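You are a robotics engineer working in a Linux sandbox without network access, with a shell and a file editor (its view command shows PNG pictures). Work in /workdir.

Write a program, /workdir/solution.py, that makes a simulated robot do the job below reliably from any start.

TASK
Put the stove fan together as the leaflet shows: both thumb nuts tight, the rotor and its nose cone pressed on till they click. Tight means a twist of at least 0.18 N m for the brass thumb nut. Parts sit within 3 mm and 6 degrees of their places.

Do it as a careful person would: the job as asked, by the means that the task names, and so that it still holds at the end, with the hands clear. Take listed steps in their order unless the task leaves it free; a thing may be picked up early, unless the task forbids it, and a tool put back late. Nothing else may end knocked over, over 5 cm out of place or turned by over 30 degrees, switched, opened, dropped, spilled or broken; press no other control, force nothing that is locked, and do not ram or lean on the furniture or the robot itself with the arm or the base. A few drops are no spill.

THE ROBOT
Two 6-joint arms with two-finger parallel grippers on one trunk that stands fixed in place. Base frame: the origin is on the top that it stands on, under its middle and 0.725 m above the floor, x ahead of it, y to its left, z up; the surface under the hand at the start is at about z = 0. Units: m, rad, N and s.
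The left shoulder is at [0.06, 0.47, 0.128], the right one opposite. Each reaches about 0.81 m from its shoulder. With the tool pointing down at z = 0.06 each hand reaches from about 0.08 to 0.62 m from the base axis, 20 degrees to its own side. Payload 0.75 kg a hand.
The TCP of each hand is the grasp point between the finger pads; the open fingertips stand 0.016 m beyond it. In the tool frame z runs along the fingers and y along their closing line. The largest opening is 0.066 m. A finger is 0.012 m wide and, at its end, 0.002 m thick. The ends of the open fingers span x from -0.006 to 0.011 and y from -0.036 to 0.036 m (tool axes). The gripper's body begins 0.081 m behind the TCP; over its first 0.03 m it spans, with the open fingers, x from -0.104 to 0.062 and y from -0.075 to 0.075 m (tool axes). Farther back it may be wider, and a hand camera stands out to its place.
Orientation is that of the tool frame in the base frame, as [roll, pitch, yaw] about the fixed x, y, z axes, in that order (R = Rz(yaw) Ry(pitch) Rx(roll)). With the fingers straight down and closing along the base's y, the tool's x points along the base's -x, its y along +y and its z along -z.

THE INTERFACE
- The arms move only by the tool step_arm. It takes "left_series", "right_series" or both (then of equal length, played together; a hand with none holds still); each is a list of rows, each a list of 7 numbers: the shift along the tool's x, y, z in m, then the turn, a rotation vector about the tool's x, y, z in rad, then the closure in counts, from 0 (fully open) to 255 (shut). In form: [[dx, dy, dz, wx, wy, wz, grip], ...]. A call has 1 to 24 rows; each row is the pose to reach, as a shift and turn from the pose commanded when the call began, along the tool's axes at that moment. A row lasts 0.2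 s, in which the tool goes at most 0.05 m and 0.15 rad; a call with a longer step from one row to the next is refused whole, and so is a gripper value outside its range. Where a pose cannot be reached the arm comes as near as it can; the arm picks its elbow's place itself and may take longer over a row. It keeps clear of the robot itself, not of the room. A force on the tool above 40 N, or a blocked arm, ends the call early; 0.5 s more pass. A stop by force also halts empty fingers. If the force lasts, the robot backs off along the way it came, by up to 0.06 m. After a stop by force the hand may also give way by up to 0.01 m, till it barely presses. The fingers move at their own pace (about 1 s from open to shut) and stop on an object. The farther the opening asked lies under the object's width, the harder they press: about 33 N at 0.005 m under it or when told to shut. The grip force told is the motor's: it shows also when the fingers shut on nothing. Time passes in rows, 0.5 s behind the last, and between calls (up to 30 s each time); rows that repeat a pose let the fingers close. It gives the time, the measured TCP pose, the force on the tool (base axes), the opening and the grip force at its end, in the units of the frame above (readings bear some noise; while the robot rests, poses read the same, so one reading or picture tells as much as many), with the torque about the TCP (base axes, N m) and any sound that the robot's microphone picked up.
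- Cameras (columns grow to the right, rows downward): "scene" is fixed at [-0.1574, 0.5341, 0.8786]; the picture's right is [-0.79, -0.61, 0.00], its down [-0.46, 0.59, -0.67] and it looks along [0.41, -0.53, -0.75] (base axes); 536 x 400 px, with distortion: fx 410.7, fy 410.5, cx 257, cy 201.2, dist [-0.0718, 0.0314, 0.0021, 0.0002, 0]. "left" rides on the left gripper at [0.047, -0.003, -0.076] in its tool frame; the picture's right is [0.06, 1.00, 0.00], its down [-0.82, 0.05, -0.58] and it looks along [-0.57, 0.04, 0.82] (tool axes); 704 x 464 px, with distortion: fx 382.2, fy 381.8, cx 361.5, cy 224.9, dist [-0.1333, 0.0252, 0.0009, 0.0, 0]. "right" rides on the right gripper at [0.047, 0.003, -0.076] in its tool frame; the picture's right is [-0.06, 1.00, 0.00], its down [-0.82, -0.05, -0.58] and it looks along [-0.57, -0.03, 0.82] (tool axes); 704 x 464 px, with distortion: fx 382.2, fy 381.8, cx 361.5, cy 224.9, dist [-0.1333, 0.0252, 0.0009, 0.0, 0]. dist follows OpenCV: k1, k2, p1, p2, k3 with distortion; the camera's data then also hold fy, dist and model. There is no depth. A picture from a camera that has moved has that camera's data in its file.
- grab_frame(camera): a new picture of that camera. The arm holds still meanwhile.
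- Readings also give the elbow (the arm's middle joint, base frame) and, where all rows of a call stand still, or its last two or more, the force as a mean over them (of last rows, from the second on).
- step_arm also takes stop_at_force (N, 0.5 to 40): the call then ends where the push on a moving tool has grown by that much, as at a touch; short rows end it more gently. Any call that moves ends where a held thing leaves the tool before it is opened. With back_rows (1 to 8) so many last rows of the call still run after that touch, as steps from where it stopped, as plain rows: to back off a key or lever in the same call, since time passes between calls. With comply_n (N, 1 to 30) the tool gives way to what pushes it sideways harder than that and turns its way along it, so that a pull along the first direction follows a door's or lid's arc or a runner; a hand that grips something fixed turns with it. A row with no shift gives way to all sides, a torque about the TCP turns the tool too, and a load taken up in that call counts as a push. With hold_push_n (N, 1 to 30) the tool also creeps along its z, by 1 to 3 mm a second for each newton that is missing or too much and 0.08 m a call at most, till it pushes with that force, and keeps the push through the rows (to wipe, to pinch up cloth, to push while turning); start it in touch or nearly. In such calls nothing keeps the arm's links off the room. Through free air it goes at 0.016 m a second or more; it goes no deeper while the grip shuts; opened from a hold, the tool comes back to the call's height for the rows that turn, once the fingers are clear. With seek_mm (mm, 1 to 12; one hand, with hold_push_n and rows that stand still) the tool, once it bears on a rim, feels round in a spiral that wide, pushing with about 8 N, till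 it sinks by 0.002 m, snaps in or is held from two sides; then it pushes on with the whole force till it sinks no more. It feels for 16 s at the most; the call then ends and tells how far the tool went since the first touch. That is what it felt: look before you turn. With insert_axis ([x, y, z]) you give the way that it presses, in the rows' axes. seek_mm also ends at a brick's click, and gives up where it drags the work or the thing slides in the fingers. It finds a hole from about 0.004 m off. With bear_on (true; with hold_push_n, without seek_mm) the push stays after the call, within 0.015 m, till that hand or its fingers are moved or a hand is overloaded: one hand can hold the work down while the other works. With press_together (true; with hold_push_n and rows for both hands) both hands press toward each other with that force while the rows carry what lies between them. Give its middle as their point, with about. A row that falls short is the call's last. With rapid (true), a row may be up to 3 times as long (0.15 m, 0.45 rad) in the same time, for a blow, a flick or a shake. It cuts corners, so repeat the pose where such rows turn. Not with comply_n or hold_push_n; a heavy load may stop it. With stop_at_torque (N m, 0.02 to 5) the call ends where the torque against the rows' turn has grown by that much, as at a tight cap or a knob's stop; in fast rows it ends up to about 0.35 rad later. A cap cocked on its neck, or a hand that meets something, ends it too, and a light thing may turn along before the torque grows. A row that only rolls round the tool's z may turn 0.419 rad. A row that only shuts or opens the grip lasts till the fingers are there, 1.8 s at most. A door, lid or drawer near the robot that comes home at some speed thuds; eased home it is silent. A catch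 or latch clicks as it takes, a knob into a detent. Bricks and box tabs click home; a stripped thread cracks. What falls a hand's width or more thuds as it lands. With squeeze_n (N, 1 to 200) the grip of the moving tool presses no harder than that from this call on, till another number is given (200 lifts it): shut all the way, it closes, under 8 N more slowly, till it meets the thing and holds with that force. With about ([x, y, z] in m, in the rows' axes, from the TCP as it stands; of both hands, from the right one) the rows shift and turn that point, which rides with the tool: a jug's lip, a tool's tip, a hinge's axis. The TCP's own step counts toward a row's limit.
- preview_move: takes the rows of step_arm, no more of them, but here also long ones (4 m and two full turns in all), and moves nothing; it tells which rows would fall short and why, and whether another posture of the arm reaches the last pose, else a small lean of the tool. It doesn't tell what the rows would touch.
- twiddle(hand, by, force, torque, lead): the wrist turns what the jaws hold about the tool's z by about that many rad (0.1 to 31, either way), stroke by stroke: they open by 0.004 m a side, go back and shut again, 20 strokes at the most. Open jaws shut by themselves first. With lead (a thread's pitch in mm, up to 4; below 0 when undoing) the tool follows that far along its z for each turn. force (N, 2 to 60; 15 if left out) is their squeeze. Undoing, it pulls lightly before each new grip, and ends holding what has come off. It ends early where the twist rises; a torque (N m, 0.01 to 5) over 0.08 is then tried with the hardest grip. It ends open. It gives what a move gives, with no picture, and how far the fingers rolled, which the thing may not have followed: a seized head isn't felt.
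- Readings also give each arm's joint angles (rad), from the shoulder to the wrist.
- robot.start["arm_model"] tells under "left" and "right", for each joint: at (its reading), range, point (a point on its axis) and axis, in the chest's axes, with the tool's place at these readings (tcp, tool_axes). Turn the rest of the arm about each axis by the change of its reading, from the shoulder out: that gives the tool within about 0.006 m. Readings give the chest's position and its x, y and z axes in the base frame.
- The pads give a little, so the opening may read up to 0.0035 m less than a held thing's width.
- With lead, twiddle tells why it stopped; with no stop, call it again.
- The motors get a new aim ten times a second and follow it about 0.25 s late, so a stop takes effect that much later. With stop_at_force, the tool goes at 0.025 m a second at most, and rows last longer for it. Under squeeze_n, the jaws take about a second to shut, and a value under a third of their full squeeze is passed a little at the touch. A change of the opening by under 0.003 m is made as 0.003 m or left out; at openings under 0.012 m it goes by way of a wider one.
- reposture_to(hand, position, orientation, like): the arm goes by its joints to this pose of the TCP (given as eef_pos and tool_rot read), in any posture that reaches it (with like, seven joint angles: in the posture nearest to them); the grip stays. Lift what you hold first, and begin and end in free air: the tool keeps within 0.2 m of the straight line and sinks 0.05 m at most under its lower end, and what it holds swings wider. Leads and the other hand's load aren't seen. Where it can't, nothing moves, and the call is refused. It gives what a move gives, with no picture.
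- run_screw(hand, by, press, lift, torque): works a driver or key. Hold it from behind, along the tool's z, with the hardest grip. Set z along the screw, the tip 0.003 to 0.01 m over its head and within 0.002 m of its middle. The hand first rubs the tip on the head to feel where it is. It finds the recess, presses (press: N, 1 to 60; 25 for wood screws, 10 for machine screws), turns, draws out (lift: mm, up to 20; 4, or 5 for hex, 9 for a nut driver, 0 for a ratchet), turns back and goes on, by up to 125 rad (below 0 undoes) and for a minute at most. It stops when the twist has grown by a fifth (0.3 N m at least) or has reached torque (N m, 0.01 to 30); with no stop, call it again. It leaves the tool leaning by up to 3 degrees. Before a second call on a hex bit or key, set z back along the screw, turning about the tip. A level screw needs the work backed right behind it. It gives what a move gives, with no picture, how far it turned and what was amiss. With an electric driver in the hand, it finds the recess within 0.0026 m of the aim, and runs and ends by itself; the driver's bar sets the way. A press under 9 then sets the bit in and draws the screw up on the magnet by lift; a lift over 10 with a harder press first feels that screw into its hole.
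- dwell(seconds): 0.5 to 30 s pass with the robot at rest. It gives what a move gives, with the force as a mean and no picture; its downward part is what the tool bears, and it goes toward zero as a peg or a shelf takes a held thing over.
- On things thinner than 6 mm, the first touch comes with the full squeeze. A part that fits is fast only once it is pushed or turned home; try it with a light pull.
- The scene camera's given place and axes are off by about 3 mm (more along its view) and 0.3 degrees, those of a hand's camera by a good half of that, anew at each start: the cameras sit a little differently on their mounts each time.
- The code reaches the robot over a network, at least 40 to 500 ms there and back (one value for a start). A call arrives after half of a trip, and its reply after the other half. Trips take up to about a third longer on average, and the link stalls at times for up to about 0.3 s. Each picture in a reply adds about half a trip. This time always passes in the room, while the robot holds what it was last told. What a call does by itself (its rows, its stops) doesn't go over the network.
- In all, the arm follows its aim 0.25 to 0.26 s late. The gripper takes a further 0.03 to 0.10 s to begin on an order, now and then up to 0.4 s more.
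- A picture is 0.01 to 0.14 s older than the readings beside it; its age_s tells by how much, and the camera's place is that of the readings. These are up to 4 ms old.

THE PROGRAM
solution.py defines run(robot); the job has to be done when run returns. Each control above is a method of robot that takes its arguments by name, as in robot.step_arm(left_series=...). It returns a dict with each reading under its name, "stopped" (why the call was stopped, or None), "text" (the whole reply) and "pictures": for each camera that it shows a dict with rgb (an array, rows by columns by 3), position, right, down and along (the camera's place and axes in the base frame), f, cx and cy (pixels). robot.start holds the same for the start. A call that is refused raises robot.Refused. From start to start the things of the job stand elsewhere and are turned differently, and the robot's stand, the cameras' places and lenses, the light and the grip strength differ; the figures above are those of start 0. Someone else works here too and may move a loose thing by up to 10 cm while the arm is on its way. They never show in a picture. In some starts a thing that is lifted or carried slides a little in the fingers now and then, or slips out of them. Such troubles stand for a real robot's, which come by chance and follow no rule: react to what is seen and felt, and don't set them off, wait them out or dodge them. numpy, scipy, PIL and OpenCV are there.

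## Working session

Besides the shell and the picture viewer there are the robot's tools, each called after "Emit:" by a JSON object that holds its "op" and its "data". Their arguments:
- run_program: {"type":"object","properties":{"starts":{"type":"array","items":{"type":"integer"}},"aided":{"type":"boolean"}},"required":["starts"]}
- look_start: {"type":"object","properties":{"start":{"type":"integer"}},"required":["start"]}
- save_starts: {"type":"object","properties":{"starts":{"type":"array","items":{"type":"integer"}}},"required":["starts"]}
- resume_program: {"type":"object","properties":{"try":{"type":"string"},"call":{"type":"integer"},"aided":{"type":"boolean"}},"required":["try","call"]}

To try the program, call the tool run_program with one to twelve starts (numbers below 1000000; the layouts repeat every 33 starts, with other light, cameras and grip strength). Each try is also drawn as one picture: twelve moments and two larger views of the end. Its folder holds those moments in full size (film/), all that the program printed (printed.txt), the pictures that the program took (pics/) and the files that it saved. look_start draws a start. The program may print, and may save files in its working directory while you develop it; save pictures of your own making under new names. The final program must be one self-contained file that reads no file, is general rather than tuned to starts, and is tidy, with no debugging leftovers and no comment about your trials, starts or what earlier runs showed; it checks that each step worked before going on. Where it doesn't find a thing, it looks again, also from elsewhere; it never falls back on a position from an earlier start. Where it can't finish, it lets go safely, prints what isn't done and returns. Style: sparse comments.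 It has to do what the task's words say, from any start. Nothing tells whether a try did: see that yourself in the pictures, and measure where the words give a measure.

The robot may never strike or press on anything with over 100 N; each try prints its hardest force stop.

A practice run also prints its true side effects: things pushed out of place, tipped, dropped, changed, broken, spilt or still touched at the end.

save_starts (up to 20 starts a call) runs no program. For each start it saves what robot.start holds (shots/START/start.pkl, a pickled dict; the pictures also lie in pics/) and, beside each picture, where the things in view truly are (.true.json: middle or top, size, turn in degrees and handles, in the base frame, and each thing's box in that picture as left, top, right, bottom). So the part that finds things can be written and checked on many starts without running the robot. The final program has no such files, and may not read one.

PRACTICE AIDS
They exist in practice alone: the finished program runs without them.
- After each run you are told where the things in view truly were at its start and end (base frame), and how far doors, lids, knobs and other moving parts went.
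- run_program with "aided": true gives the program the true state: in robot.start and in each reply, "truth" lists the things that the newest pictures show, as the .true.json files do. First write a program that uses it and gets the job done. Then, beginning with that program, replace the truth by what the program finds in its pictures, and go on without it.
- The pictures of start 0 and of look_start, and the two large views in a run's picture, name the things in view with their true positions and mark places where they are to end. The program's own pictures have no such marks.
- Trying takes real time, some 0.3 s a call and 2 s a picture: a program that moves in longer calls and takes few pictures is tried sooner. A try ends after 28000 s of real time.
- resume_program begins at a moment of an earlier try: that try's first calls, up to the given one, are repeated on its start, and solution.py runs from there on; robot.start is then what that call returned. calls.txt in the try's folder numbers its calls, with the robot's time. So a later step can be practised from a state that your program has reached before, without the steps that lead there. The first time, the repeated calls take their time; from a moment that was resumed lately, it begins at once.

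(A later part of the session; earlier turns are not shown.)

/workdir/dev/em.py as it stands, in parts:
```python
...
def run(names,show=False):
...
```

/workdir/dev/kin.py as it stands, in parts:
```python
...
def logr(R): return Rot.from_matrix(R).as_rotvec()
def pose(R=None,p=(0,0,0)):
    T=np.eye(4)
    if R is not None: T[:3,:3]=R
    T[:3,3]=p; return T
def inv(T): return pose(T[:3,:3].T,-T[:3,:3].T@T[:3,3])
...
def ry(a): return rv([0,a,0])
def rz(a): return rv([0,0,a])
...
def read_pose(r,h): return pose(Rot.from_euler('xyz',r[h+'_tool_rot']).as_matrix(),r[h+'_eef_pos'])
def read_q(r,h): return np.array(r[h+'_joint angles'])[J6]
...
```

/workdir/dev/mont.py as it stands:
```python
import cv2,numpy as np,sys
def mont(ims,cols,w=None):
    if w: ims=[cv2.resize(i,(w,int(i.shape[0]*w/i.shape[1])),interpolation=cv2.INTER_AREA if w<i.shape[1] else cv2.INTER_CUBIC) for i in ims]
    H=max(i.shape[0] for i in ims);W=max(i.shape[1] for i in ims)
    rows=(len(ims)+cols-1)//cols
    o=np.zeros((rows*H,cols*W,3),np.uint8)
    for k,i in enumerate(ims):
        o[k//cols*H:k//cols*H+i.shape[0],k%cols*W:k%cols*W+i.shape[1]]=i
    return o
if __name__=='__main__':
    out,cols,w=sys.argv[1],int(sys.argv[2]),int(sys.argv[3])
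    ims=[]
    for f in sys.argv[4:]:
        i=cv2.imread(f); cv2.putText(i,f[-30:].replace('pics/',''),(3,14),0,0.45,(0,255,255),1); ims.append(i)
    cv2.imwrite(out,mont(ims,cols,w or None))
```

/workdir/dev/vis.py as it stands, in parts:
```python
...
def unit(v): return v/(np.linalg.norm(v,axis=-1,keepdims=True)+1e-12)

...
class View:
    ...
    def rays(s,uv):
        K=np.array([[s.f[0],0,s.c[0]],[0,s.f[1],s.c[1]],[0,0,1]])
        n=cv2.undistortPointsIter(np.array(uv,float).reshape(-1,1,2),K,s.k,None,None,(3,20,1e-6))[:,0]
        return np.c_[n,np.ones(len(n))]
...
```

View /workdir/view/m1.png

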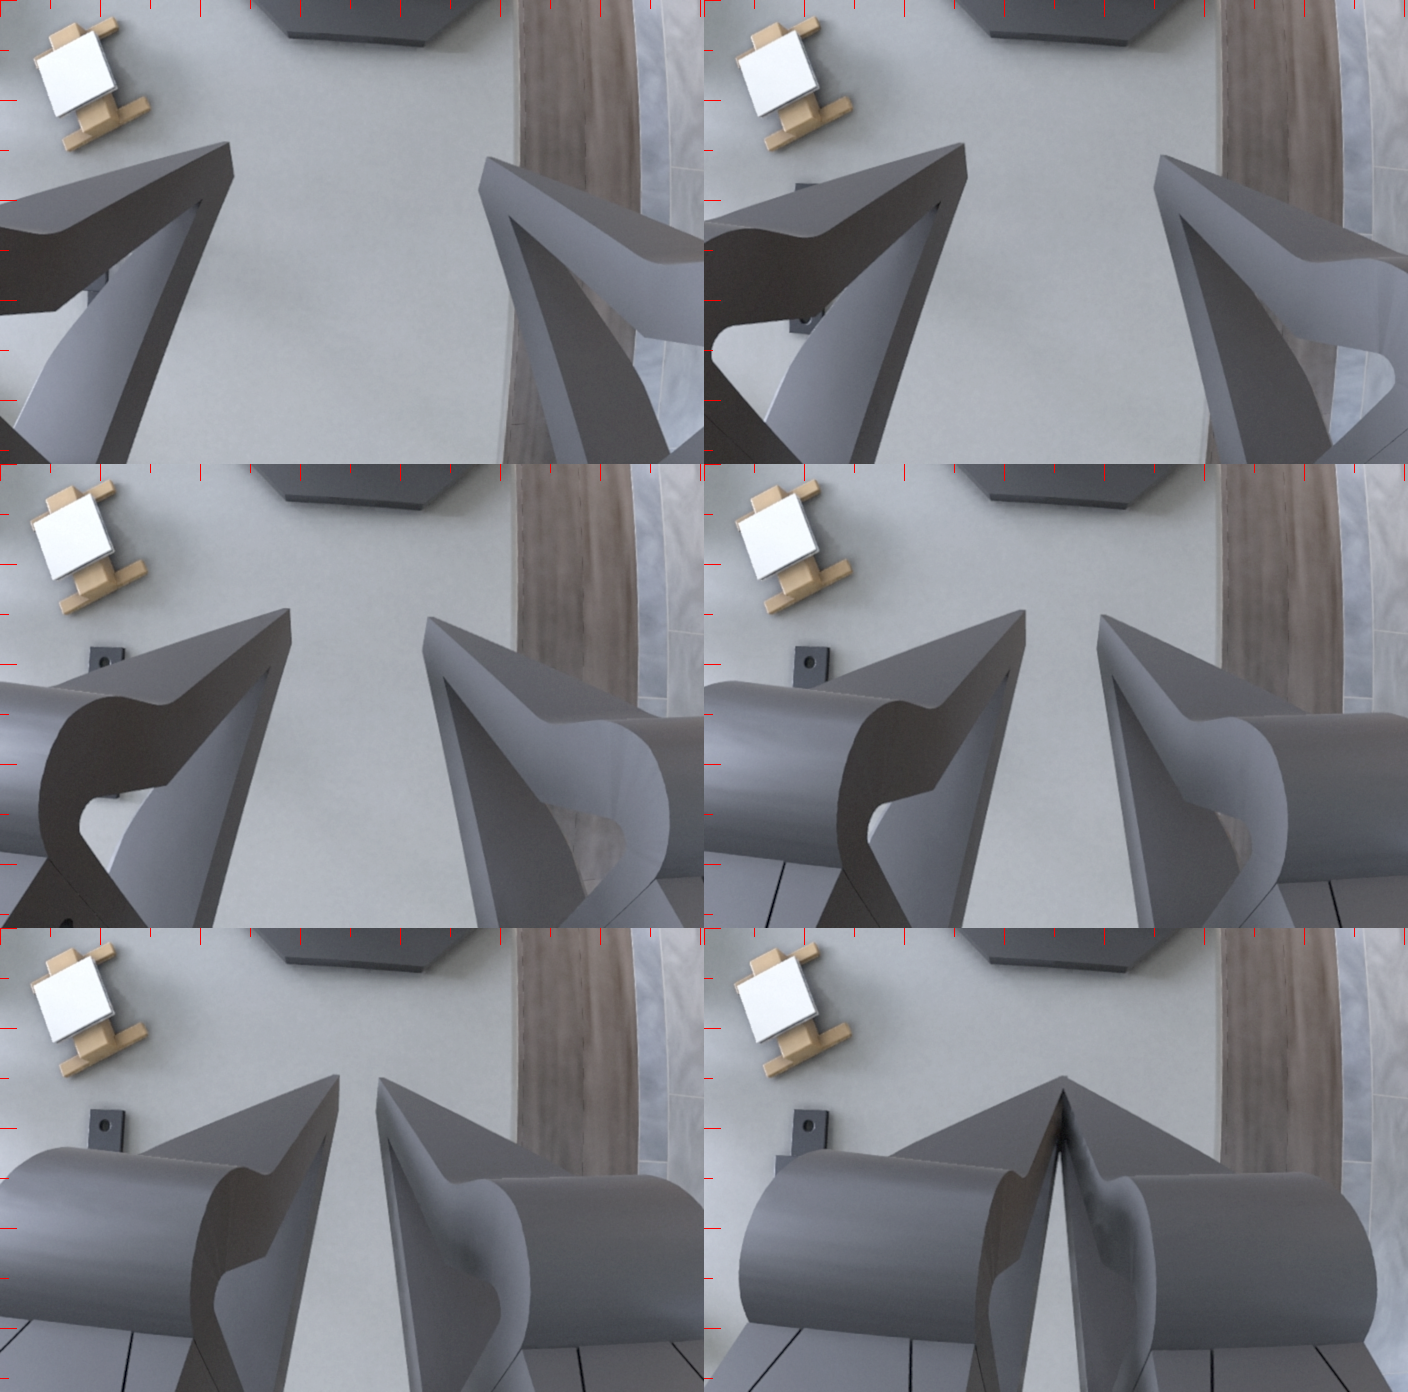

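```bash
cd /workdir/dev; python3 - <<E
from rob import *
from vis import *
np.set_printoptions(precision=1,suppress=True)
st,log,pics=pickle.load(open('../runs/012_start9/log.pkl','rb'))
v=View(st['pictures']['left']); X=inv(read_pose(st,'left'))@v.T; print(X[:3]*1000)
def tri(obs,sg):
    A=[];b=[]
    for w,uv in obs:
        d=unit(v.rays([uv])[0])@X[:3,:3].T; M=np.eye(3)-np.outer(d,d); A.append(M); b.append(M@(X[:3,3]*1000-[0,sg*w/2,0]))
    return np.linalg.lstsq(np.vstack(A),np.concatenate(b),rcond=None)[0]
print('tip near',tri([(66,(229,142)),(50.1,(260,143)),(35,(290,144)),(19,(321,146)),(10,(339,147))],-1))
print('tip near R',tri([(66,(487,156)),(50.1,(457,154)),(35,(428,153)),(19,(397,150)),(10,(379,149))],1))
print('tip far',tri([(66,(234,177)),(50.1,(263,178)),(35,(291,180)),(19,(322,181))],-1))
print('tip far R',tri([(66,(479,189)),(50.1,(450,187)),(35,(423,186)),(19,(393,184))],1))
print('far edge',tri([(66,(126,463)),(50.1,(171,463)),(35,(213,463)),(19,(259,463)),(10,(284,463))],-1))
print('far edge R',tri([(66,(548,463)),(50.1,(505,463)),(35,(477,463)),(19,(436,463)),(10,(412,463))],1))
print('knee',tri([(66,(50,233)),(50.1,(106,236)),(35,(160,240)),(19,(229,244)),(10,(268,246))],-1))
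print('knuckle in',tri([(50.1,(40,229)),(35,(115,232)),(19,(198,237)),(10,(243,240)),(0,(305,243))],-1))
print('knuckle out',tri([(19,(10,217)),(10,(65,220)),(0,(120,222))],-1))
print('outer',tri([(35,(48,224)),(10,(140,226)),(0,(185,228))],-1))
print('slot',tri([(66,(202,198)),(50.1,(237,202)),(35,(270,202)),(19,(305,206))],-1))
for r in log[::9]:
    r=r[3]
    for h in ('left','right'):
        q=read_q(r,h)*([-1,1,1,-1,1,-1] if h=='left' else 1)
        T=pose(rz(q[0]),[.06,.47 if h=='left' else -.47,.128])@pose(ry(q[1]))@pose(ry(q[2]),[.0595,0,.3])@pose(rz(q[3])@ry(q[4]),[0,0,.3])@pose(rz(q[5]),[0,0,.1997])
        D=inv(T)@read_pose(r,h); print(h,(read_pose(r,h)-T)[:3,3]*1e3,logr(D[:3,:3])*1e3,end=' ')
    print()
E
```

```text
[[  58.3 -816.1 -575.    46.1]
 [ 998.3   47.7   33.5   -3. ]
 [   0.1 -575.9  817.5  -75.6]]
tip near [ 6.8 -1.4 14.1]
tip near R [ 6.8 -1.2 13.7]
tip far [-2.9 -1.2 13.4]
tip far R [-2.9 -1.2 13.7]
far edge [-24.3  -7.1 -49.4]
far edge R [-33.1   6.8 -44.5]
knee [ 18.1  -7.4 -40.9]
knuckle in [ 25.4  -6.8 -49.3]
knuckle out [ 29.9 -19.7 -53.8]
outer [ 20.2 -21.8 -41.4]
slot [ 0.2 -3.3 -3.4]
left [-0.   0.  -0.2] [-0.5 -1.4 -1.6] right [ 0.4 -0.1  0. ] [-0.6 -0.1  0.4] 
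left [ 0.4  0.1 -0.3] [-0.6  0.6 -0.4] right [ 0.2 -0.4 -0.1] [-0.6 -0.4  2.6] 
left [-0.  -0.1 -0.6] [0.3 1.6 0.1] right [ 0.2 -0.4 -0.2] [-0.6 -0.4  2.6] 
left [0.1 0.2 0.2] [-0.1 -1.4 -0.4] right [ 0.1 -0.4 -0.2] [-0.6 -0.4  2.6] 
left [-0.   0.1 -0.1] [ 0.9 -1.5 -0.4] right [ 0.1 -0.4 -0.2] [-0.6 -0.4  2.6] 
left [-0.2  0.  -0.7] [-1.1  1.6 -1.9] right [ 0.1 -0.4 -0.2] [-0.6 -0.4  2.6] 
left [0.2 0.  0.4] [ 0.2 -1.4 -1.7] right [-0.  -0.4 -0.2] [-0.6 -0.4  2.6] 
left [ 0.2  0.6 -0.2] [ 0.  -0.4 -2.8] right [-0.  -0.5 -0.2] [-0.6 -0.4  2.6] 
left [-0.2 -0.1 -0.4] [ 0.6  0.6 -2.4] right [0.5 0.4 0. ] [ 0.7 -0.4 -0.4] 
left [-0.  -0.1  0.2] [ 0.6 -1.4 -2.4] right [ 0.2 -0.2 -0.2] [0.7 0.6 0.8] 
left [-0.   0.   0.2] [ 0.6 -1.4 -2.4] right [0.1 0.2 0.4] [-0.7 -0.4  0.5] 
left [-0.1  0.   0.2] [ 0.6 -1.4 -2.4] right [-0.   0.2 -0. ] [ 0.3  0.6 -1. ] 
left [-0.1  0.   0.2] [ 0.6 -1.4 -2.4] right [ 0.1 -0.1  0.4] [-0.9 -1.4  0.2] 
left [0.3 0.  0.1] [ 0.6 -1.4 -2.4] right [-0.1 -0.5 -0.1] [1.2 0.6 1.1] 
left [0.2 0.  0.1] [ 0.6 -1.4 -2.4] right [ 0.4  0.6 -0.3] [-1.8 -0.4  0.7] 
left [ 0.2 -0.1 -0.2] [ 0.6  1.5 -0.6] right [-0.3 -0.1  0.2] [ 0.7 -0.2 -0.1] 
left [ 0.1 -0.2 -0.1] [ 1.6 -1.4 -0.3] right [0.  0.3 0.2] [-0.6 -0.4 -0.7] 
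```

```bash
mkdir -p /workdir/src; cd /workdir/src
cat > a_geom.py <<'E'
"""Puts the stove fan together with two arms, guided by the hand cameras.

Solid models of the parts are fitted to the edges in the pictures. One Kalman filter
takes these fits and learns both where the parts are and how far each arm's readings are off.
"""
import cv2
import numpy as np
from scipy.spatial import ConvexHull
from scipy.spatial.transform import Rotation

MM = 0.001
PI = np.pi
UP = np.array([0.0, 0.0, 1.0])
DOWN = np.diag([-1.0, 1.0, -1.0])


class Failed(Exception):
    """A step that did not work out."""


# ---------------------------------------------------------------- geometry

def rot(w):
    return Rotation.from_rotvec(w).as_matrix()


def rotvec(R):
    return Rotation.from_matrix(R).as_rotvec()


def about(axis, angle):
    """Rotation matrices about the x, y or z axis (0, 1, 2), for one angle or many."""
    i, j = (axis + 1) % 3, (axis + 2) % 3
    R = np.zeros(np.shape(angle) + (3, 3))
    R[..., axis, axis] = 1
    R[..., i, i] = R[..., j, j] = np.cos(angle)
    R[..., j, i] = np.sin(angle)
    R[..., i, j] = -R[..., j, i]
    return R


def pose(R=np.eye(3), p=(0, 0, 0)):
    T = np.zeros(np.shape(R)[:-2] + (4, 4))
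    T[..., :3, :3], T[..., :3, 3], T[..., 3, 3] = R, p, 1
    return T


def shift(x=0.0, y=0.0, z=0.0):
    return pose(p=(x, y, z))


def turn(axis, angle):
    return pose(about(axis, angle))


def inv(T):
    return pose(T[:3, :3].T, -T[:3, :3].T @ T[:3, 3])


def twist(x):
    return pose(rot(x[3:]), x[:3])


def untwist(T):
    return np.r_[T[:3, 3], rotvec(T[:3, :3])]


def adjoint(T):
    R = T[:3, :3]
    return np.block([[R, np.cross(T[:3, 3], R.T).T], [np.zeros((3, 3)), R]])


def apply(T, P):
    return P @ np.swapaxes(T[..., :3, :3], -1, -2) + (T[..., None, :3, 3] if T.ndim > 2 else T[:3, 3])


def norm(v):
    return np.linalg.norm(v, axis=-1)


def unit(v):
    return v / (norm(v)[..., None] + 1e-12)


def wrap(a):
    return (a + PI) % (2 * PI) - PI


def yaw(T):
    return np.arctan2(T[1, 0] - T[0, 1], T[0, 0] + T[1, 1])


def tilt(T):
    return np.arccos(np.clip(T[2, 2], -1, 1))


def upright(T):
    return pose(about(2, yaw(T)), T[:3, 3])


def between(A, B, s):
    return A @ twist(untwist(inv(A) @ B) * s)

E
cat > b_shapes.py <<'E'

# ---------------------------------------------------------------- models (mm, origin at the bottom centre)

def box(x0, x1, y0, y1, z0, z1):
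    return np.array([[x, y, z] for x in (x0, x1) for y in (y0, y1) for z in (z0, z1)], float)


def ring(r, z, x=0.0, n=32):
    a = np.arange(n) * 2 * PI / n
    return np.c_[x + r * np.cos(a), r * np.sin(a), np.full(n, float(z))]


def lathe(profile, x=0.0, n=32):
    return np.vstack([ring(r, z, x, n) for r, z in profile])


def forward(solid, z):
    """Lays a solid of revolution along -y at height z."""
    return solid @ about(0, PI / 2).T + [0, 0, z]


def prism(xz, half):
    return np.array([[x, y, z] for x, z in xz for y in (-half, half)], float)


class Shape:
    """A union of convex solids with the rims of its holes, sampled along every edge that may show."""

    def __init__(self, solids, rims=(), step=1.5):
        self.solids = [s * MM for s in solids]
        self.boxes = np.array([[(s.min(0) + s.max(0)) / 2, np.ptp(s, axis=0) / 2] for s in self.solids])
        corners = np.vstack(self.solids)
        self.middle = (corners.min(0) + corners.max(0)) / 2
        self.radius = norm(corners[:, :2]).max()
        planes, edges = [], []
        for v in self.solids:
            hull = ConvexHull(v)
            eq = hull.equations
            planes.append(eq[np.unique(np.round(eq * [1e4, 1e4, 1e4, 1e6]), axis=0, return_index=True)[1]])
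            for f, (tri, others) in enumerate(zip(hull.simplices, hull.neighbors)):
                for k, g in enumerate(others):
                    bend = eq[f, :3] @ eq[g, :3]
                    if g > f and bend < 0.99999:
                        edges.append((v[tri[k - 1]], v[tri[k - 2]], eq[f, :3], eq[g, :3], bend > 0.8, False))
        for v in rims:
            edges += [(v[k - 1] * MM, v[k] * MM, UP, UP, False, True) for k in range(len(v))]
        self.planes = np.vstack(planes)
        self.first = np.cumsum([0] + [len(p) for p in planes[:-1]])
        rows = []
        for a, b, n1, n2, smooth, rim in edges:
            steps = norm(b - a) / MM / step
            n = max(1, round(steps))
            rows += [np.r_[a + (k + 0.5) / n * (b - a), unit(b - a), n1, n2, smooth, rim, min(1, steps / n)]
                     for k in range(n)]
        P, D, n1, n2, (smooth, rim, weight) = *np.split(np.array(rows)[:, :12], 4, axis=1), np.array(rows)[:, 12:].T
        buried = sum(self.contains(P + 1e-4 * (np.cos(a) * n1 + np.sin(a) * np.cross(D, n1))).astype(int)
                     for a in (np.arange(12) + 0.5) * PI / 6)
        keep = (rim > 0) | ((buried < 12) & ((buried != 6) | (smooth > 0)))
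        self.P, self.D, self.n1, self.n2 = P[keep], D[keep], n1[keep], n2[keep]
        self.smooth, self.weight = smooth[keep] > 0, weight[keep]

    def contains(self, P):
        return (np.maximum.reduceat(P @ self.planes[:, :3].T + self.planes[:, 3], self.first, axis=1) < 0).any(1)

    def hides(self, P, eye):
        a = P @ self.planes[:, :3].T + self.planes[:, 3] + 5e-5
        b = self.planes[:, :3] @ eye + self.planes[:, 3] + 5e-5
        t = a / (a - b + 1e-15)
        enter = np.maximum.reduceat(np.where(a > 0, np.where(b > 0, 2, t), 0), self.first, axis=1)
        leave = np.minimum.reduceat(np.where(b > 0, t, 1), self.first, axis=1)
        return (enter < leave).any(1)

    def visible(self, eye):
        sight = eye - self.P
        front1, front2 = (self.n1 * sight).sum(1) > 0, (self.n2 * sight).sum(1) > 0
        k = np.flatnonzero(np.where(self.smooth, front1 ^ front2, front1 | front2))
        return k[~self.hides(self.P[k], eye)] if len(k) else k


def stand_shape():
    solids = [box(-59.3, 59.3, -41.4, 41.4, 0, 7.5), box(-46, 46, -17.9, 17.9, 100, 108),
              prism([(-33.6, 7.5), (33.6, 7.5), (-10.9, 45), (10.9, 45)], 17.4),
              prism([(-29.8, 100), (29.8, 100), (-10.9, 45), (10.9, 45)], 17.4),
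              forward(lathe([(11.5, 17.4), (11.5, 21.7)]), 26.1)]
    for s in (-1, 1):
        solids += [lathe([(2.8, 108), (2.8, 173.8), (1.6, 175)], s * 36, 16),
                   box(s * 12.1, s * 46, -23.9, 23.9, 100, 108), box(s * 20.5, s * 23.5, -23.9, 23.9, 108, 110)]
        solids += [box(s * 12.1, s * 23.5, t * 20.5, t * 23.9, 108, 110) for t in (-1, 1)]
    return Shape(solids, step=2.5)


def rest_solids():
    return [box(-9.85, 9.85, -34.7, 34.7, 0, 14)] + [box(-29.9, 29.9, s * 26.2, s * 34.8, 0, 3.6) for s in (-1, 1)]


def sink_shape():
    solids = [box(-14.5, 14.5, -20, 20, 0, 20.2)]
    for s in (-1, 1):
        solids += [box(s * 14.5, s * 46, -20, 20, 0, 33), box(-14.5, 14.5, s * 13.45, s * 20, 20.2, 25.2)]
        for root, x, z in ((2.25, 80, 4.8), (9.4, 79.1, 17.75), (17.7, 77.1, 30.6), (24.3, 74.2, 42.9), (31, 70.5, 55)):
            n = 0.9 * unit(np.array([root - z, x - 46]))
            solids.append(prism([(p + a * n) * [s, 1] for p in ((45, root), (x, z)) for a in (-1, 1)], 20))
    return Shape(solids, [ring(3.65, 33, s * 36, 16) for s in (-1, 1)], 2.5)


def motor_shape():
    body = [(sx * (9.7 + 4.3 * np.cos(a)), 14 + sz * (9.7 + 4.3 * np.sin(a)))
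            for a in np.arange(5) * PI / 8 for sx in (-1, 1) for sz in (-1, 1)]
    return Shape([prism(body, 13), forward(lathe([(4.35, 13), (4.35, 26.6)], n=24), 14),
                  forward(lathe([(2.1, 26.6), (2.1, 38.2), (0.8, 41)], n=16), 14)], step=1.0)


def strap_shape():
    solids = [box(-17.85, 17.85, -10.85, 10.85, 15, 18.2)]
    for s in (-1, 1):
        solids += [box(s * 15, s * 17.85, -10.85, 10.85, 0, 15), box(s * 17.85, s * 46, -10.85, 10.85, 0, 4.2)]
    return Shape(solids, [ring(4, 4.2, s * 36.1, 16) for s in (-1, 1)])


def rotor_shape():
    outline = ((8, 5.5), (41, 18.3), (63.5, 19.2), (71, 17.7), (76, 11.6), (77, 7))
    blade = np.array([(x, s * y, z) for x, y in outline for s in (-1, 1) for z in (-0.5, 0.5)])
    blade = blade @ about(0, 0.28).T + [0, 0, 7]
    return Shape([lathe([(12.1, 0), (12.1, 24.6)]), lathe([(3, 24.6), (3, 32)], n=16)]
                 + [blade @ about(2, k * 2 * PI / 3).T for k in range(3)])


SHAPES = {
    'stand': stand_shape(), 'sink': sink_shape(), 'motor': motor_shape(), 'strap': strap_shape(),
    'rotor': rotor_shape(), 'tile': Shape([box(-20, 20, -20, 20, 0, 4)]), 'rest': Shape(rest_solids()),
    'tile on rest': Shape(rest_solids() + [box(-20, 20, -20, 20, 14, 18)]),
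    'spacer': Shape([lathe([(7.5, 0), (7.5, 13.7)])], [ring(3.5, 13.7, n=16)], 1.0),
    'nut': Shape([lathe([(13, 5.5), (13, 16)]), lathe([(7, 0), (7, 5.5)])], [ring(3.25, 16, n=16)], 1.0),
    'cone': Shape([lathe([(11, 0), (11, 9.7), (9.1, 13), (6.1, 17), (2, 19)])], step=1.0),
    'leaflet': Shape([prism([(-210, 0), (210, 0), (-210, 333), (210, 333)], 1) @ about(0, -PI / 4).T - [0, 117, 0]],
                     step=10),
}
FINGER = [np.array([(7.5, 0.5, 15), (-3.5, 0.5, 15), (7.5, 2.5, 15), (19, 7, -41), (21, 23, -41), (-30, 6.5, -48)]) * MM,
          np.array([(19, 6.5, -41), (27, 6.5, -49), (31, 24, -52), (21, 24, -44), (25, 6.5, -63), (-10, 24, -62)]) * MM]

E
cat > c_view.py <<'E'

# ---------------------------------------------------------------- pictures

class View:
    """One picture. All poses given to it are in the camera's frame."""

    def __init__(self, picture):
        self.rgb = picture['rgb']
        self.f = np.array([picture['f'], picture.get('fy', picture['f'])])
        self.c = np.array([picture['cx'], picture['cy']])
        self.k = np.array(picture.get('dist', np.zeros(5)), float)
        self.image = cv2.GaussianBlur(self.rgb.astype(np.float32) / 255, (0, 0), 0.6)
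        self.free = np.ones(self.rgb.shape[:2], bool)
        self.maps = None

    def mask(self, solids, margin):
        covered = np.zeros(self.free.shape, np.uint8)
        for v in solids:
            dense = (v[:, None, None] + np.linspace(0, 1, 6)[:, None] * (v[None] - v[:, None])[:, :, None]).reshape(-1, 3)
            cv2.fillConvexPoly(covered, cv2.convexHull(np.rint(self.project(dense)).astype(np.int32)), 1)
        self.free &= cv2.dilate(covered, cv2.getStructuringElement(cv2.MORPH_ELLIPSE, (2 * margin + 1,) * 2)) == 0

    def project(self, P):
        n = P[..., :2] / np.maximum(P[..., 2:], 1e-3)
        n = n * np.minimum(1, 2.0 / (norm(n)[..., None] + 1e-9))
        x, y, k = n[..., 0], n[..., 1], self.k
        r = x * x + y * y
        g = 1 + r * (k[0] + r * (k[1] + r * k[4]))
        return np.stack([x * g + 2 * k[2] * x * y + k[3] * (r + 2 * x * x),
                         y * g + k[2] * (r + 2 * y * y) + 2 * k[3] * x * y], -1) * self.f + self.c

    def rays(self, uv):
        uv = np.array(uv, float).reshape(-1, 2)
        P = np.c_[(uv - self.c) / self.f, np.ones(len(uv))]
        for _ in range(12):
            P[:, :2] += (uv - self.project(P)) / self.f
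        return unit(P)

    def sees(self, uv):
        h, w = self.free.shape
        u, v = np.rint(uv[..., 0]).astype(int), np.rint(uv[..., 1]).astype(int)
        return (u > 1) & (u < w - 2) & (v > 1) & (v < h - 2) & self.free[np.clip(v, 0, h - 1), np.clip(u, 0, w - 1)]

    def outline(self, shape, T, blockers=()):
        """The model's edge points in sight: points, pixels, normals, weights, and the share not hidden."""
        k = shape.visible(inv(T)[:3, 3])
        P = apply(T, shape.P[k])
        uv = self.project(P)
        along = self.project(P + 1e-4 * shape.D[k] @ T[:3, :3].T) - uv
        weight = shape.weight[k] * np.minimum(norm(along) * P[:, 2] / 1e-4 / self.f[0], 1)
        ok = self.sees(uv) & (P[:, 2] > 0.02)
        for other, To in blockers:
            if ok.any():
                back = inv(To)
                ok[ok] = ~other.hides(apply(back, P[ok]), back[:3, 3])
        along = unit(along[ok])
        return shape.P[k[ok]], uv[ok], np.c_[-along[:, 1], along[:, 0]], weight[ok], weight[ok].sum() / (weight.sum() + 1e-9)

    def edges(self, uv, normals, reach):
        """Offset and strength of the likeliest picture edge along each normal."""
        d = np.arange(-reach - 1.5, reach + 1.6, 0.5)
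        line = uv[:, None] + d[:, None] * normals[:, None]
        profile = 0
        for side in (-1.3, 0, 1.3):
            g = (line + side * normals[:, None, ::-1] * [1, -1]).astype(np.float32)
            profile = profile + cv2.remap(self.image, g[..., 0], g[..., 1], cv2.INTER_LINEAR,
                                          borderMode=cv2.BORDER_REPLICATE) / 3
        slope = np.sqrt(((profile[:, 2:] - profile[:, :-2]) ** 2).mean(2))
        a, b, c, d = slope[:, :-2], slope[:, 1:-1], slope[:, 2:], d[2:-2]
        e = b / (profile[:, 2:-2].mean(2) + 0.15)
        strength = ((b >= a) & (b > c) & self.sees(line[:, 2:-2])) * e * e / (e * e + 0.025 ** 2) * (1 + np.minimum(e, 0.3))
        best = np.arange(len(uv)), (strength * np.exp(-0.5 * (d / (0.7 * reach)) ** 2)).argmax(1)
        a, b, c = a[best], b[best], c[best]
        return d[best[1]] + 0.25 * np.clip((a - c) / np.minimum(a - 2 * b + c, -1e-9), -1, 1), np.minimum(strength[best], 1)

    def fit(self, shape, T, prior, spread, reaches, blockers=()):
        """Refines T under the given prior. Returns the pose, the edges' information and a score from 0 to 1."""
        stiffness = np.linalg.inv(spread)
        for reach in reaches:
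            P, uv, normals, weight, _ = self.outline(shape, T, blockers)
            if weight.sum() < 6:
                return T, np.zeros((6, 6)), 0.0
            d, strength = self.edges(uv, normals, reach)
            seen = apply(T, P)
            J = np.stack([((self.project(seen + 1e-6 * e) - uv) * normals).sum(1) / 1e-6 for e in T[:3, :3].T], 1)
            J = np.c_[J, np.cross(P, J)]
            off, x = untwist(inv(prior) @ T), np.zeros(6)
            for _ in range(4):
                w = weight * strength / (1 + ((d - J @ x) / max(0.25 * reach, 0.7)) ** 2) ** 2
                info = J.T @ (J * w[:, None])
                x = np.linalg.solve(info + stiffness, J.T @ (w * d) - stiffness @ off)
            T = T @ twist(x)
        return T, info, (weight * strength * np.exp(-0.5 * (d - J @ x) ** 2)).sum() / weight.sum()

    def edge_maps(self):
        """Blurred edge strength for twelve edge directions, padded all round."""
        if self.maps is None:
            image = cv2.GaussianBlur(np.log(self.image + 0.15), (0, 0), 0.7)
            gx, gy = cv2.Sobel(image, -1, 1, 0) / 8, cv2.Sobel(image, -1, 0, 1) / 8
            a, b = (gx * gx - gy * gy).mean(2), 2 * (gx * gy).mean(2)
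            e, angle = np.hypot(a, b), 0.5 * np.arctan2(b, a)
            e = e / (e + 0.02 ** 2) * self.free
            maps = np.stack([cv2.GaussianBlur(cv2.dilate(np.float32(e * np.cos(angle - k * PI / 12) ** 16), None), (0, 0), 1.2)
                             for k in range(12)])
            self.maps = np.pad(maps - 0.7 * maps.mean(0), ((0, 0), (FAR, FAR), (FAR, FAR)))
        return self.maps

    def slide(self, shape, T, reach, blockers=(), count=120):
        """Slides the model's outline over the picture. Returns the best score and the pose there."""
        _, uv, normals, weight, share = self.outline(shape, T, blockers)
        if weight.sum() < 6:
            return 0.0, T
        pick = np.searchsorted(np.cumsum(weight), (np.arange(count) + 0.5) / count * weight.sum())
        direction = np.rint(np.arctan2(normals[pick, 1], normals[pick, 0]) * 12 / PI).astype(int) % 12
        reach, maps = min(int(reach), FAR), self.edge_maps()
        size = 2 * reach + 1
        votes = np.zeros((size, size), np.float32)
        for (x, y), k in zip(np.rint(uv[pick]).astype(int) + FAR - reach, direction):
            votes += maps[k, y:y + size, x:x + size]
        y, x = np.unravel_index(votes.argmax(), votes.shape)
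        middle = uv[pick].mean(0)
        a, b = self.rays([middle, middle + [x - reach, y - reach]])
        return votes.max() / count, pose(rot(np.cross(a, b))) @ T

E
sed -i 's/^DOWN = .*/&\nFAR = 90  # widest search for an outline, in pixels/' a_geom.py
cd /workdir/dev; cat > t1.py <<'E'
import pickle,time
exec(''.join(open('/workdir/src/'+f).read() for f in ('a_geom.py','b_shapes.py','c_view.py')))
from mont import mont
st,log,pics=pickle.load(open('../runs/012_start9/log.pkl','rb'))
p=st['pictures']['left']; X=inv(pose(Rotation.from_euler('xyz',st['left_tool_rot']).as_matrix(),st['left_eef_pos']))@pose(np.c_[p['right'],p['down'],p['along']],p['position'])
ims=[]
for i,w in zip((4,6,7,9),(.066,.035,.019,0)):
    v=View(pics[i]); v.mask([apply(inv(X),(f+[0,w/2,0])*[1,s,1]) for f in FINGER for s in(-1,1)],4)
    im=v.rgb[...,::-1].copy(); im[~v.free,2]=200; ims.append(im)
cv2.imwrite('../view/m1.png',mont(ims,2))
print({k:len(s.P) for k,s in SHAPES.items()})
E
time python3 t1.py
```

```text
{'stand': 2322, 'sink': 1268, 'motor': 1408, 'strap': 536, 'rotor': 1425, 'tile': 228, 'rest': 542, 'tile on rest': 770, 'spacer': 528, 'nut': 784, 'cone': 1024, 'leaflet': 304}
real	0m1.034s
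user	0m1.110s
sys	0m0.116s
```

View /workdir/view/m1.png

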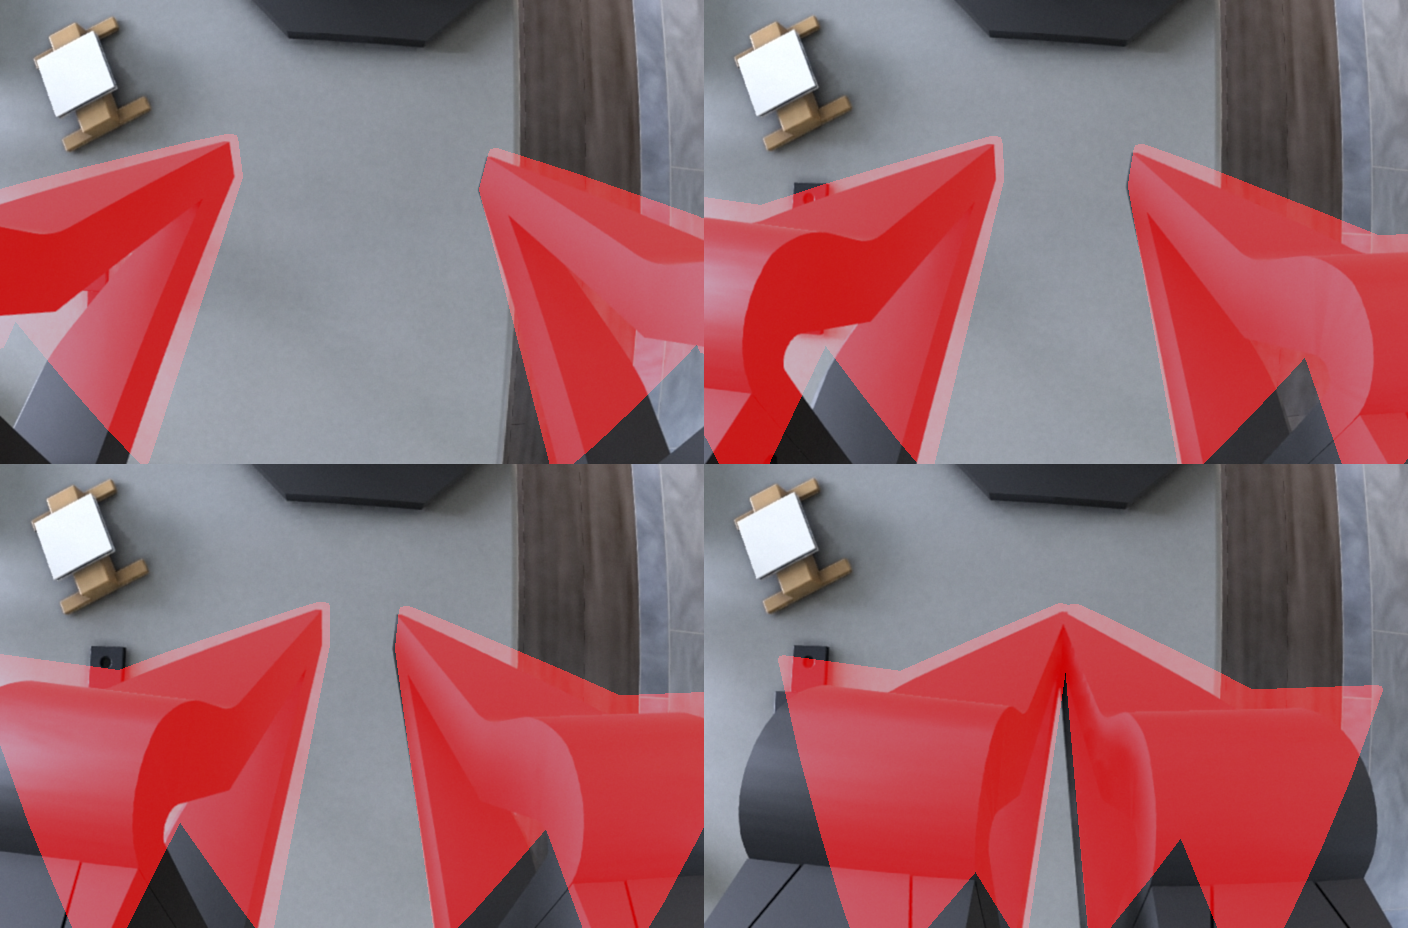

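```bash
cd /workdir/dev; cat > em2.py <<'E'
src=open('em.py').read().split("b=['camt'")[0]
exec(src)
q_cam=qs; q_j=[read_q(p['read'],h) for p in pics]; q_p=[k.ik(read_pose(p['read'],h),q) for p,q in zip(pics,q_j)]
def fuse(q,p):
    J=k.jac(q)[:3]; return q+J.T@np.linalg.solve(J@J.T+(0.15/0.6)**2*np.eye(3),p-k.fk(q)[:3,3])
q_f=[fuse(q,np.array(p['read'][h+'_eef_pos'])) for p,q in zip(pics,q_j)]
print((np.array(q_cam)-q_j).std(0)*1e3,(np.array(q_p)-q_j).std(0)*1e3,(np.array(q_p)-q_cam).std(0)*1e3)
for qs in (q_cam,q_j,q_p,q_f): run(['camt','camr','world','off','g','base'])
st,log,pics=pickle.load(open('../runs/012_start9/log.pkl','rb'))
Q=np.array([read_q(r,'left') for t,h,T,r in log if h=='left'])
for j in range(6): print(j,abs(np.exp(2j*np.pi*Q[:,j]/(2*np.pi/4096)).mean()).round(2),np.angle(np.exp(2j*np.pi*Q[:,j]/(2*np.pi/4096)).mean()).round(2))
print(log[5][3]['text'])
E
python3 em2.py
```

```text
[[ -59.9 -816.7 -574.    46.1]
 [ 998.2  -49.   -34.6    3.3]
 [   0.1 -575.   818.1  -75.9]]
[1.1 0.8 1.  0.7 0.9 1. ] [0.9 0.8 0.9 0.7 0.8 1.2] [1.2 0.8 0.8 0.5 1.1 1.2]
['camt', 'camr', 'world', 'off', 'g', 'base'] median rms px 0.37
    {'camt': [-0.6, 1.0, 1.1], 'camr': [1.5, -0.1, 0.1], 'world': [0.2, -0.0, -0.0, 0.0, 0.0, 2.9], 'off': [1.5, 1.7, 2.2, -17.7, -50.4, 19.0], 'g': [0.0, 0.4, 1.7, 1.5, -3.4, 0.1], 'base': [-7.7, 1.4, 0.8, -4.0, -5.2, 0.0]}
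['camt', 'camr', 'world', 'off', 'g', 'base'] median rms px 0.56
    {'camt': [-0.6, 0.6, 1.7], 'camr': [1.2, -0.2, 0.0], 'world': [0.2, -0.0, -0.0, 0.0, 0.0, 2.8], 'off': [2.5, 1.4, 9.2, -17.8, -52.7, 19.9], 'g': [0.0, 0.5, 0.7, 3.7, -0.1, 0.8], 'base': [-7.5, 1.4, 2.2, -2.8, -5.0, 0.0]}
['camt', 'camr', 'world', 'off', 'g', 'base'] median rms px 0.44
    {'camt': [-0.7, 0.9, 1.2], 'camr': [1.4, 0.1, 0.2], 'world': [0.2, -0.0, -0.0, 0.0, 0.0, 3.0], 'off': [1.2, 1.3, 6.1, -17.7, -49.5, 18.4], 'g': [0.0, 0.1, 0.4, 0.4, -3.4, 0.9], 'base': [-7.9, 1.6, 0.6, -4.3, -4.4, 0.0]}
['camt', 'camr', 'world', 'off', 'g', 'base'] median rms px 0.44
    {'camt': [-0.7, 0.8, 1.5], 'camr': [1.2, 0.2, 0.3], 'world': [0.2, -0.0, -0.0, 0.0, 0.0, 2.9], 'off': [1.5, 2.3, 9.0, -17.6, -51.2, 18.6], 'g': [0.0, 0.1, 0.1, 1.7, -0.8, 0.7], 'base': [-7.8, 1.4, 1.4, -3.7, -4.7, 0.0]}
0 0.08 0.67
1 0.2 -0.64
2 0.11 -0.46
3 0.29 -0.19
4 0.21 1.07
5 0.24 -0.26
time_s: 12.3
left_eef_pos: [0.2615, 0.4599, 0.297]
left_tool_rot: [-3.138, -0.023, 3.098]
left_force: [4.3, -0.6, 2.9]
left_ft_torque: [-0.02, 0.16, 0.03]
left_width: 0.066
left_grip_force: 0.1
left_joint angles: [0.047, -0.475, 0.0, 1.794, 0.003, 1.845, 0.003]
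left_elbow: [-0.0242, 0.4739, 0.422]
right_eef_pos: [0.3644, -0.4697, 0.2715]
right_tool_rot: [-3.142, -0.029, 3.138]
right_force: [5.2, 0.9, 2.3]
right_ft_torque: [-0.03, 0.06, 0.01]
right_width: 0.066
right_grip_force: 0.0
right_joint angles: [0.002, -0.155, 0.0, 1.6, 0.0, 1.726, 0.003]
right_elbow: [0.0729, -0.47, 0.434]
left joints allow a turn about the tool's z of: [2.967, -2.967]
chest position: [-0.0002, 0.0001, 0.128]
chest axes: [[1.0, 0.0, 0.0], [0.0, 1.0, 0.0], [0.0, 0.0, 1.0]]
```

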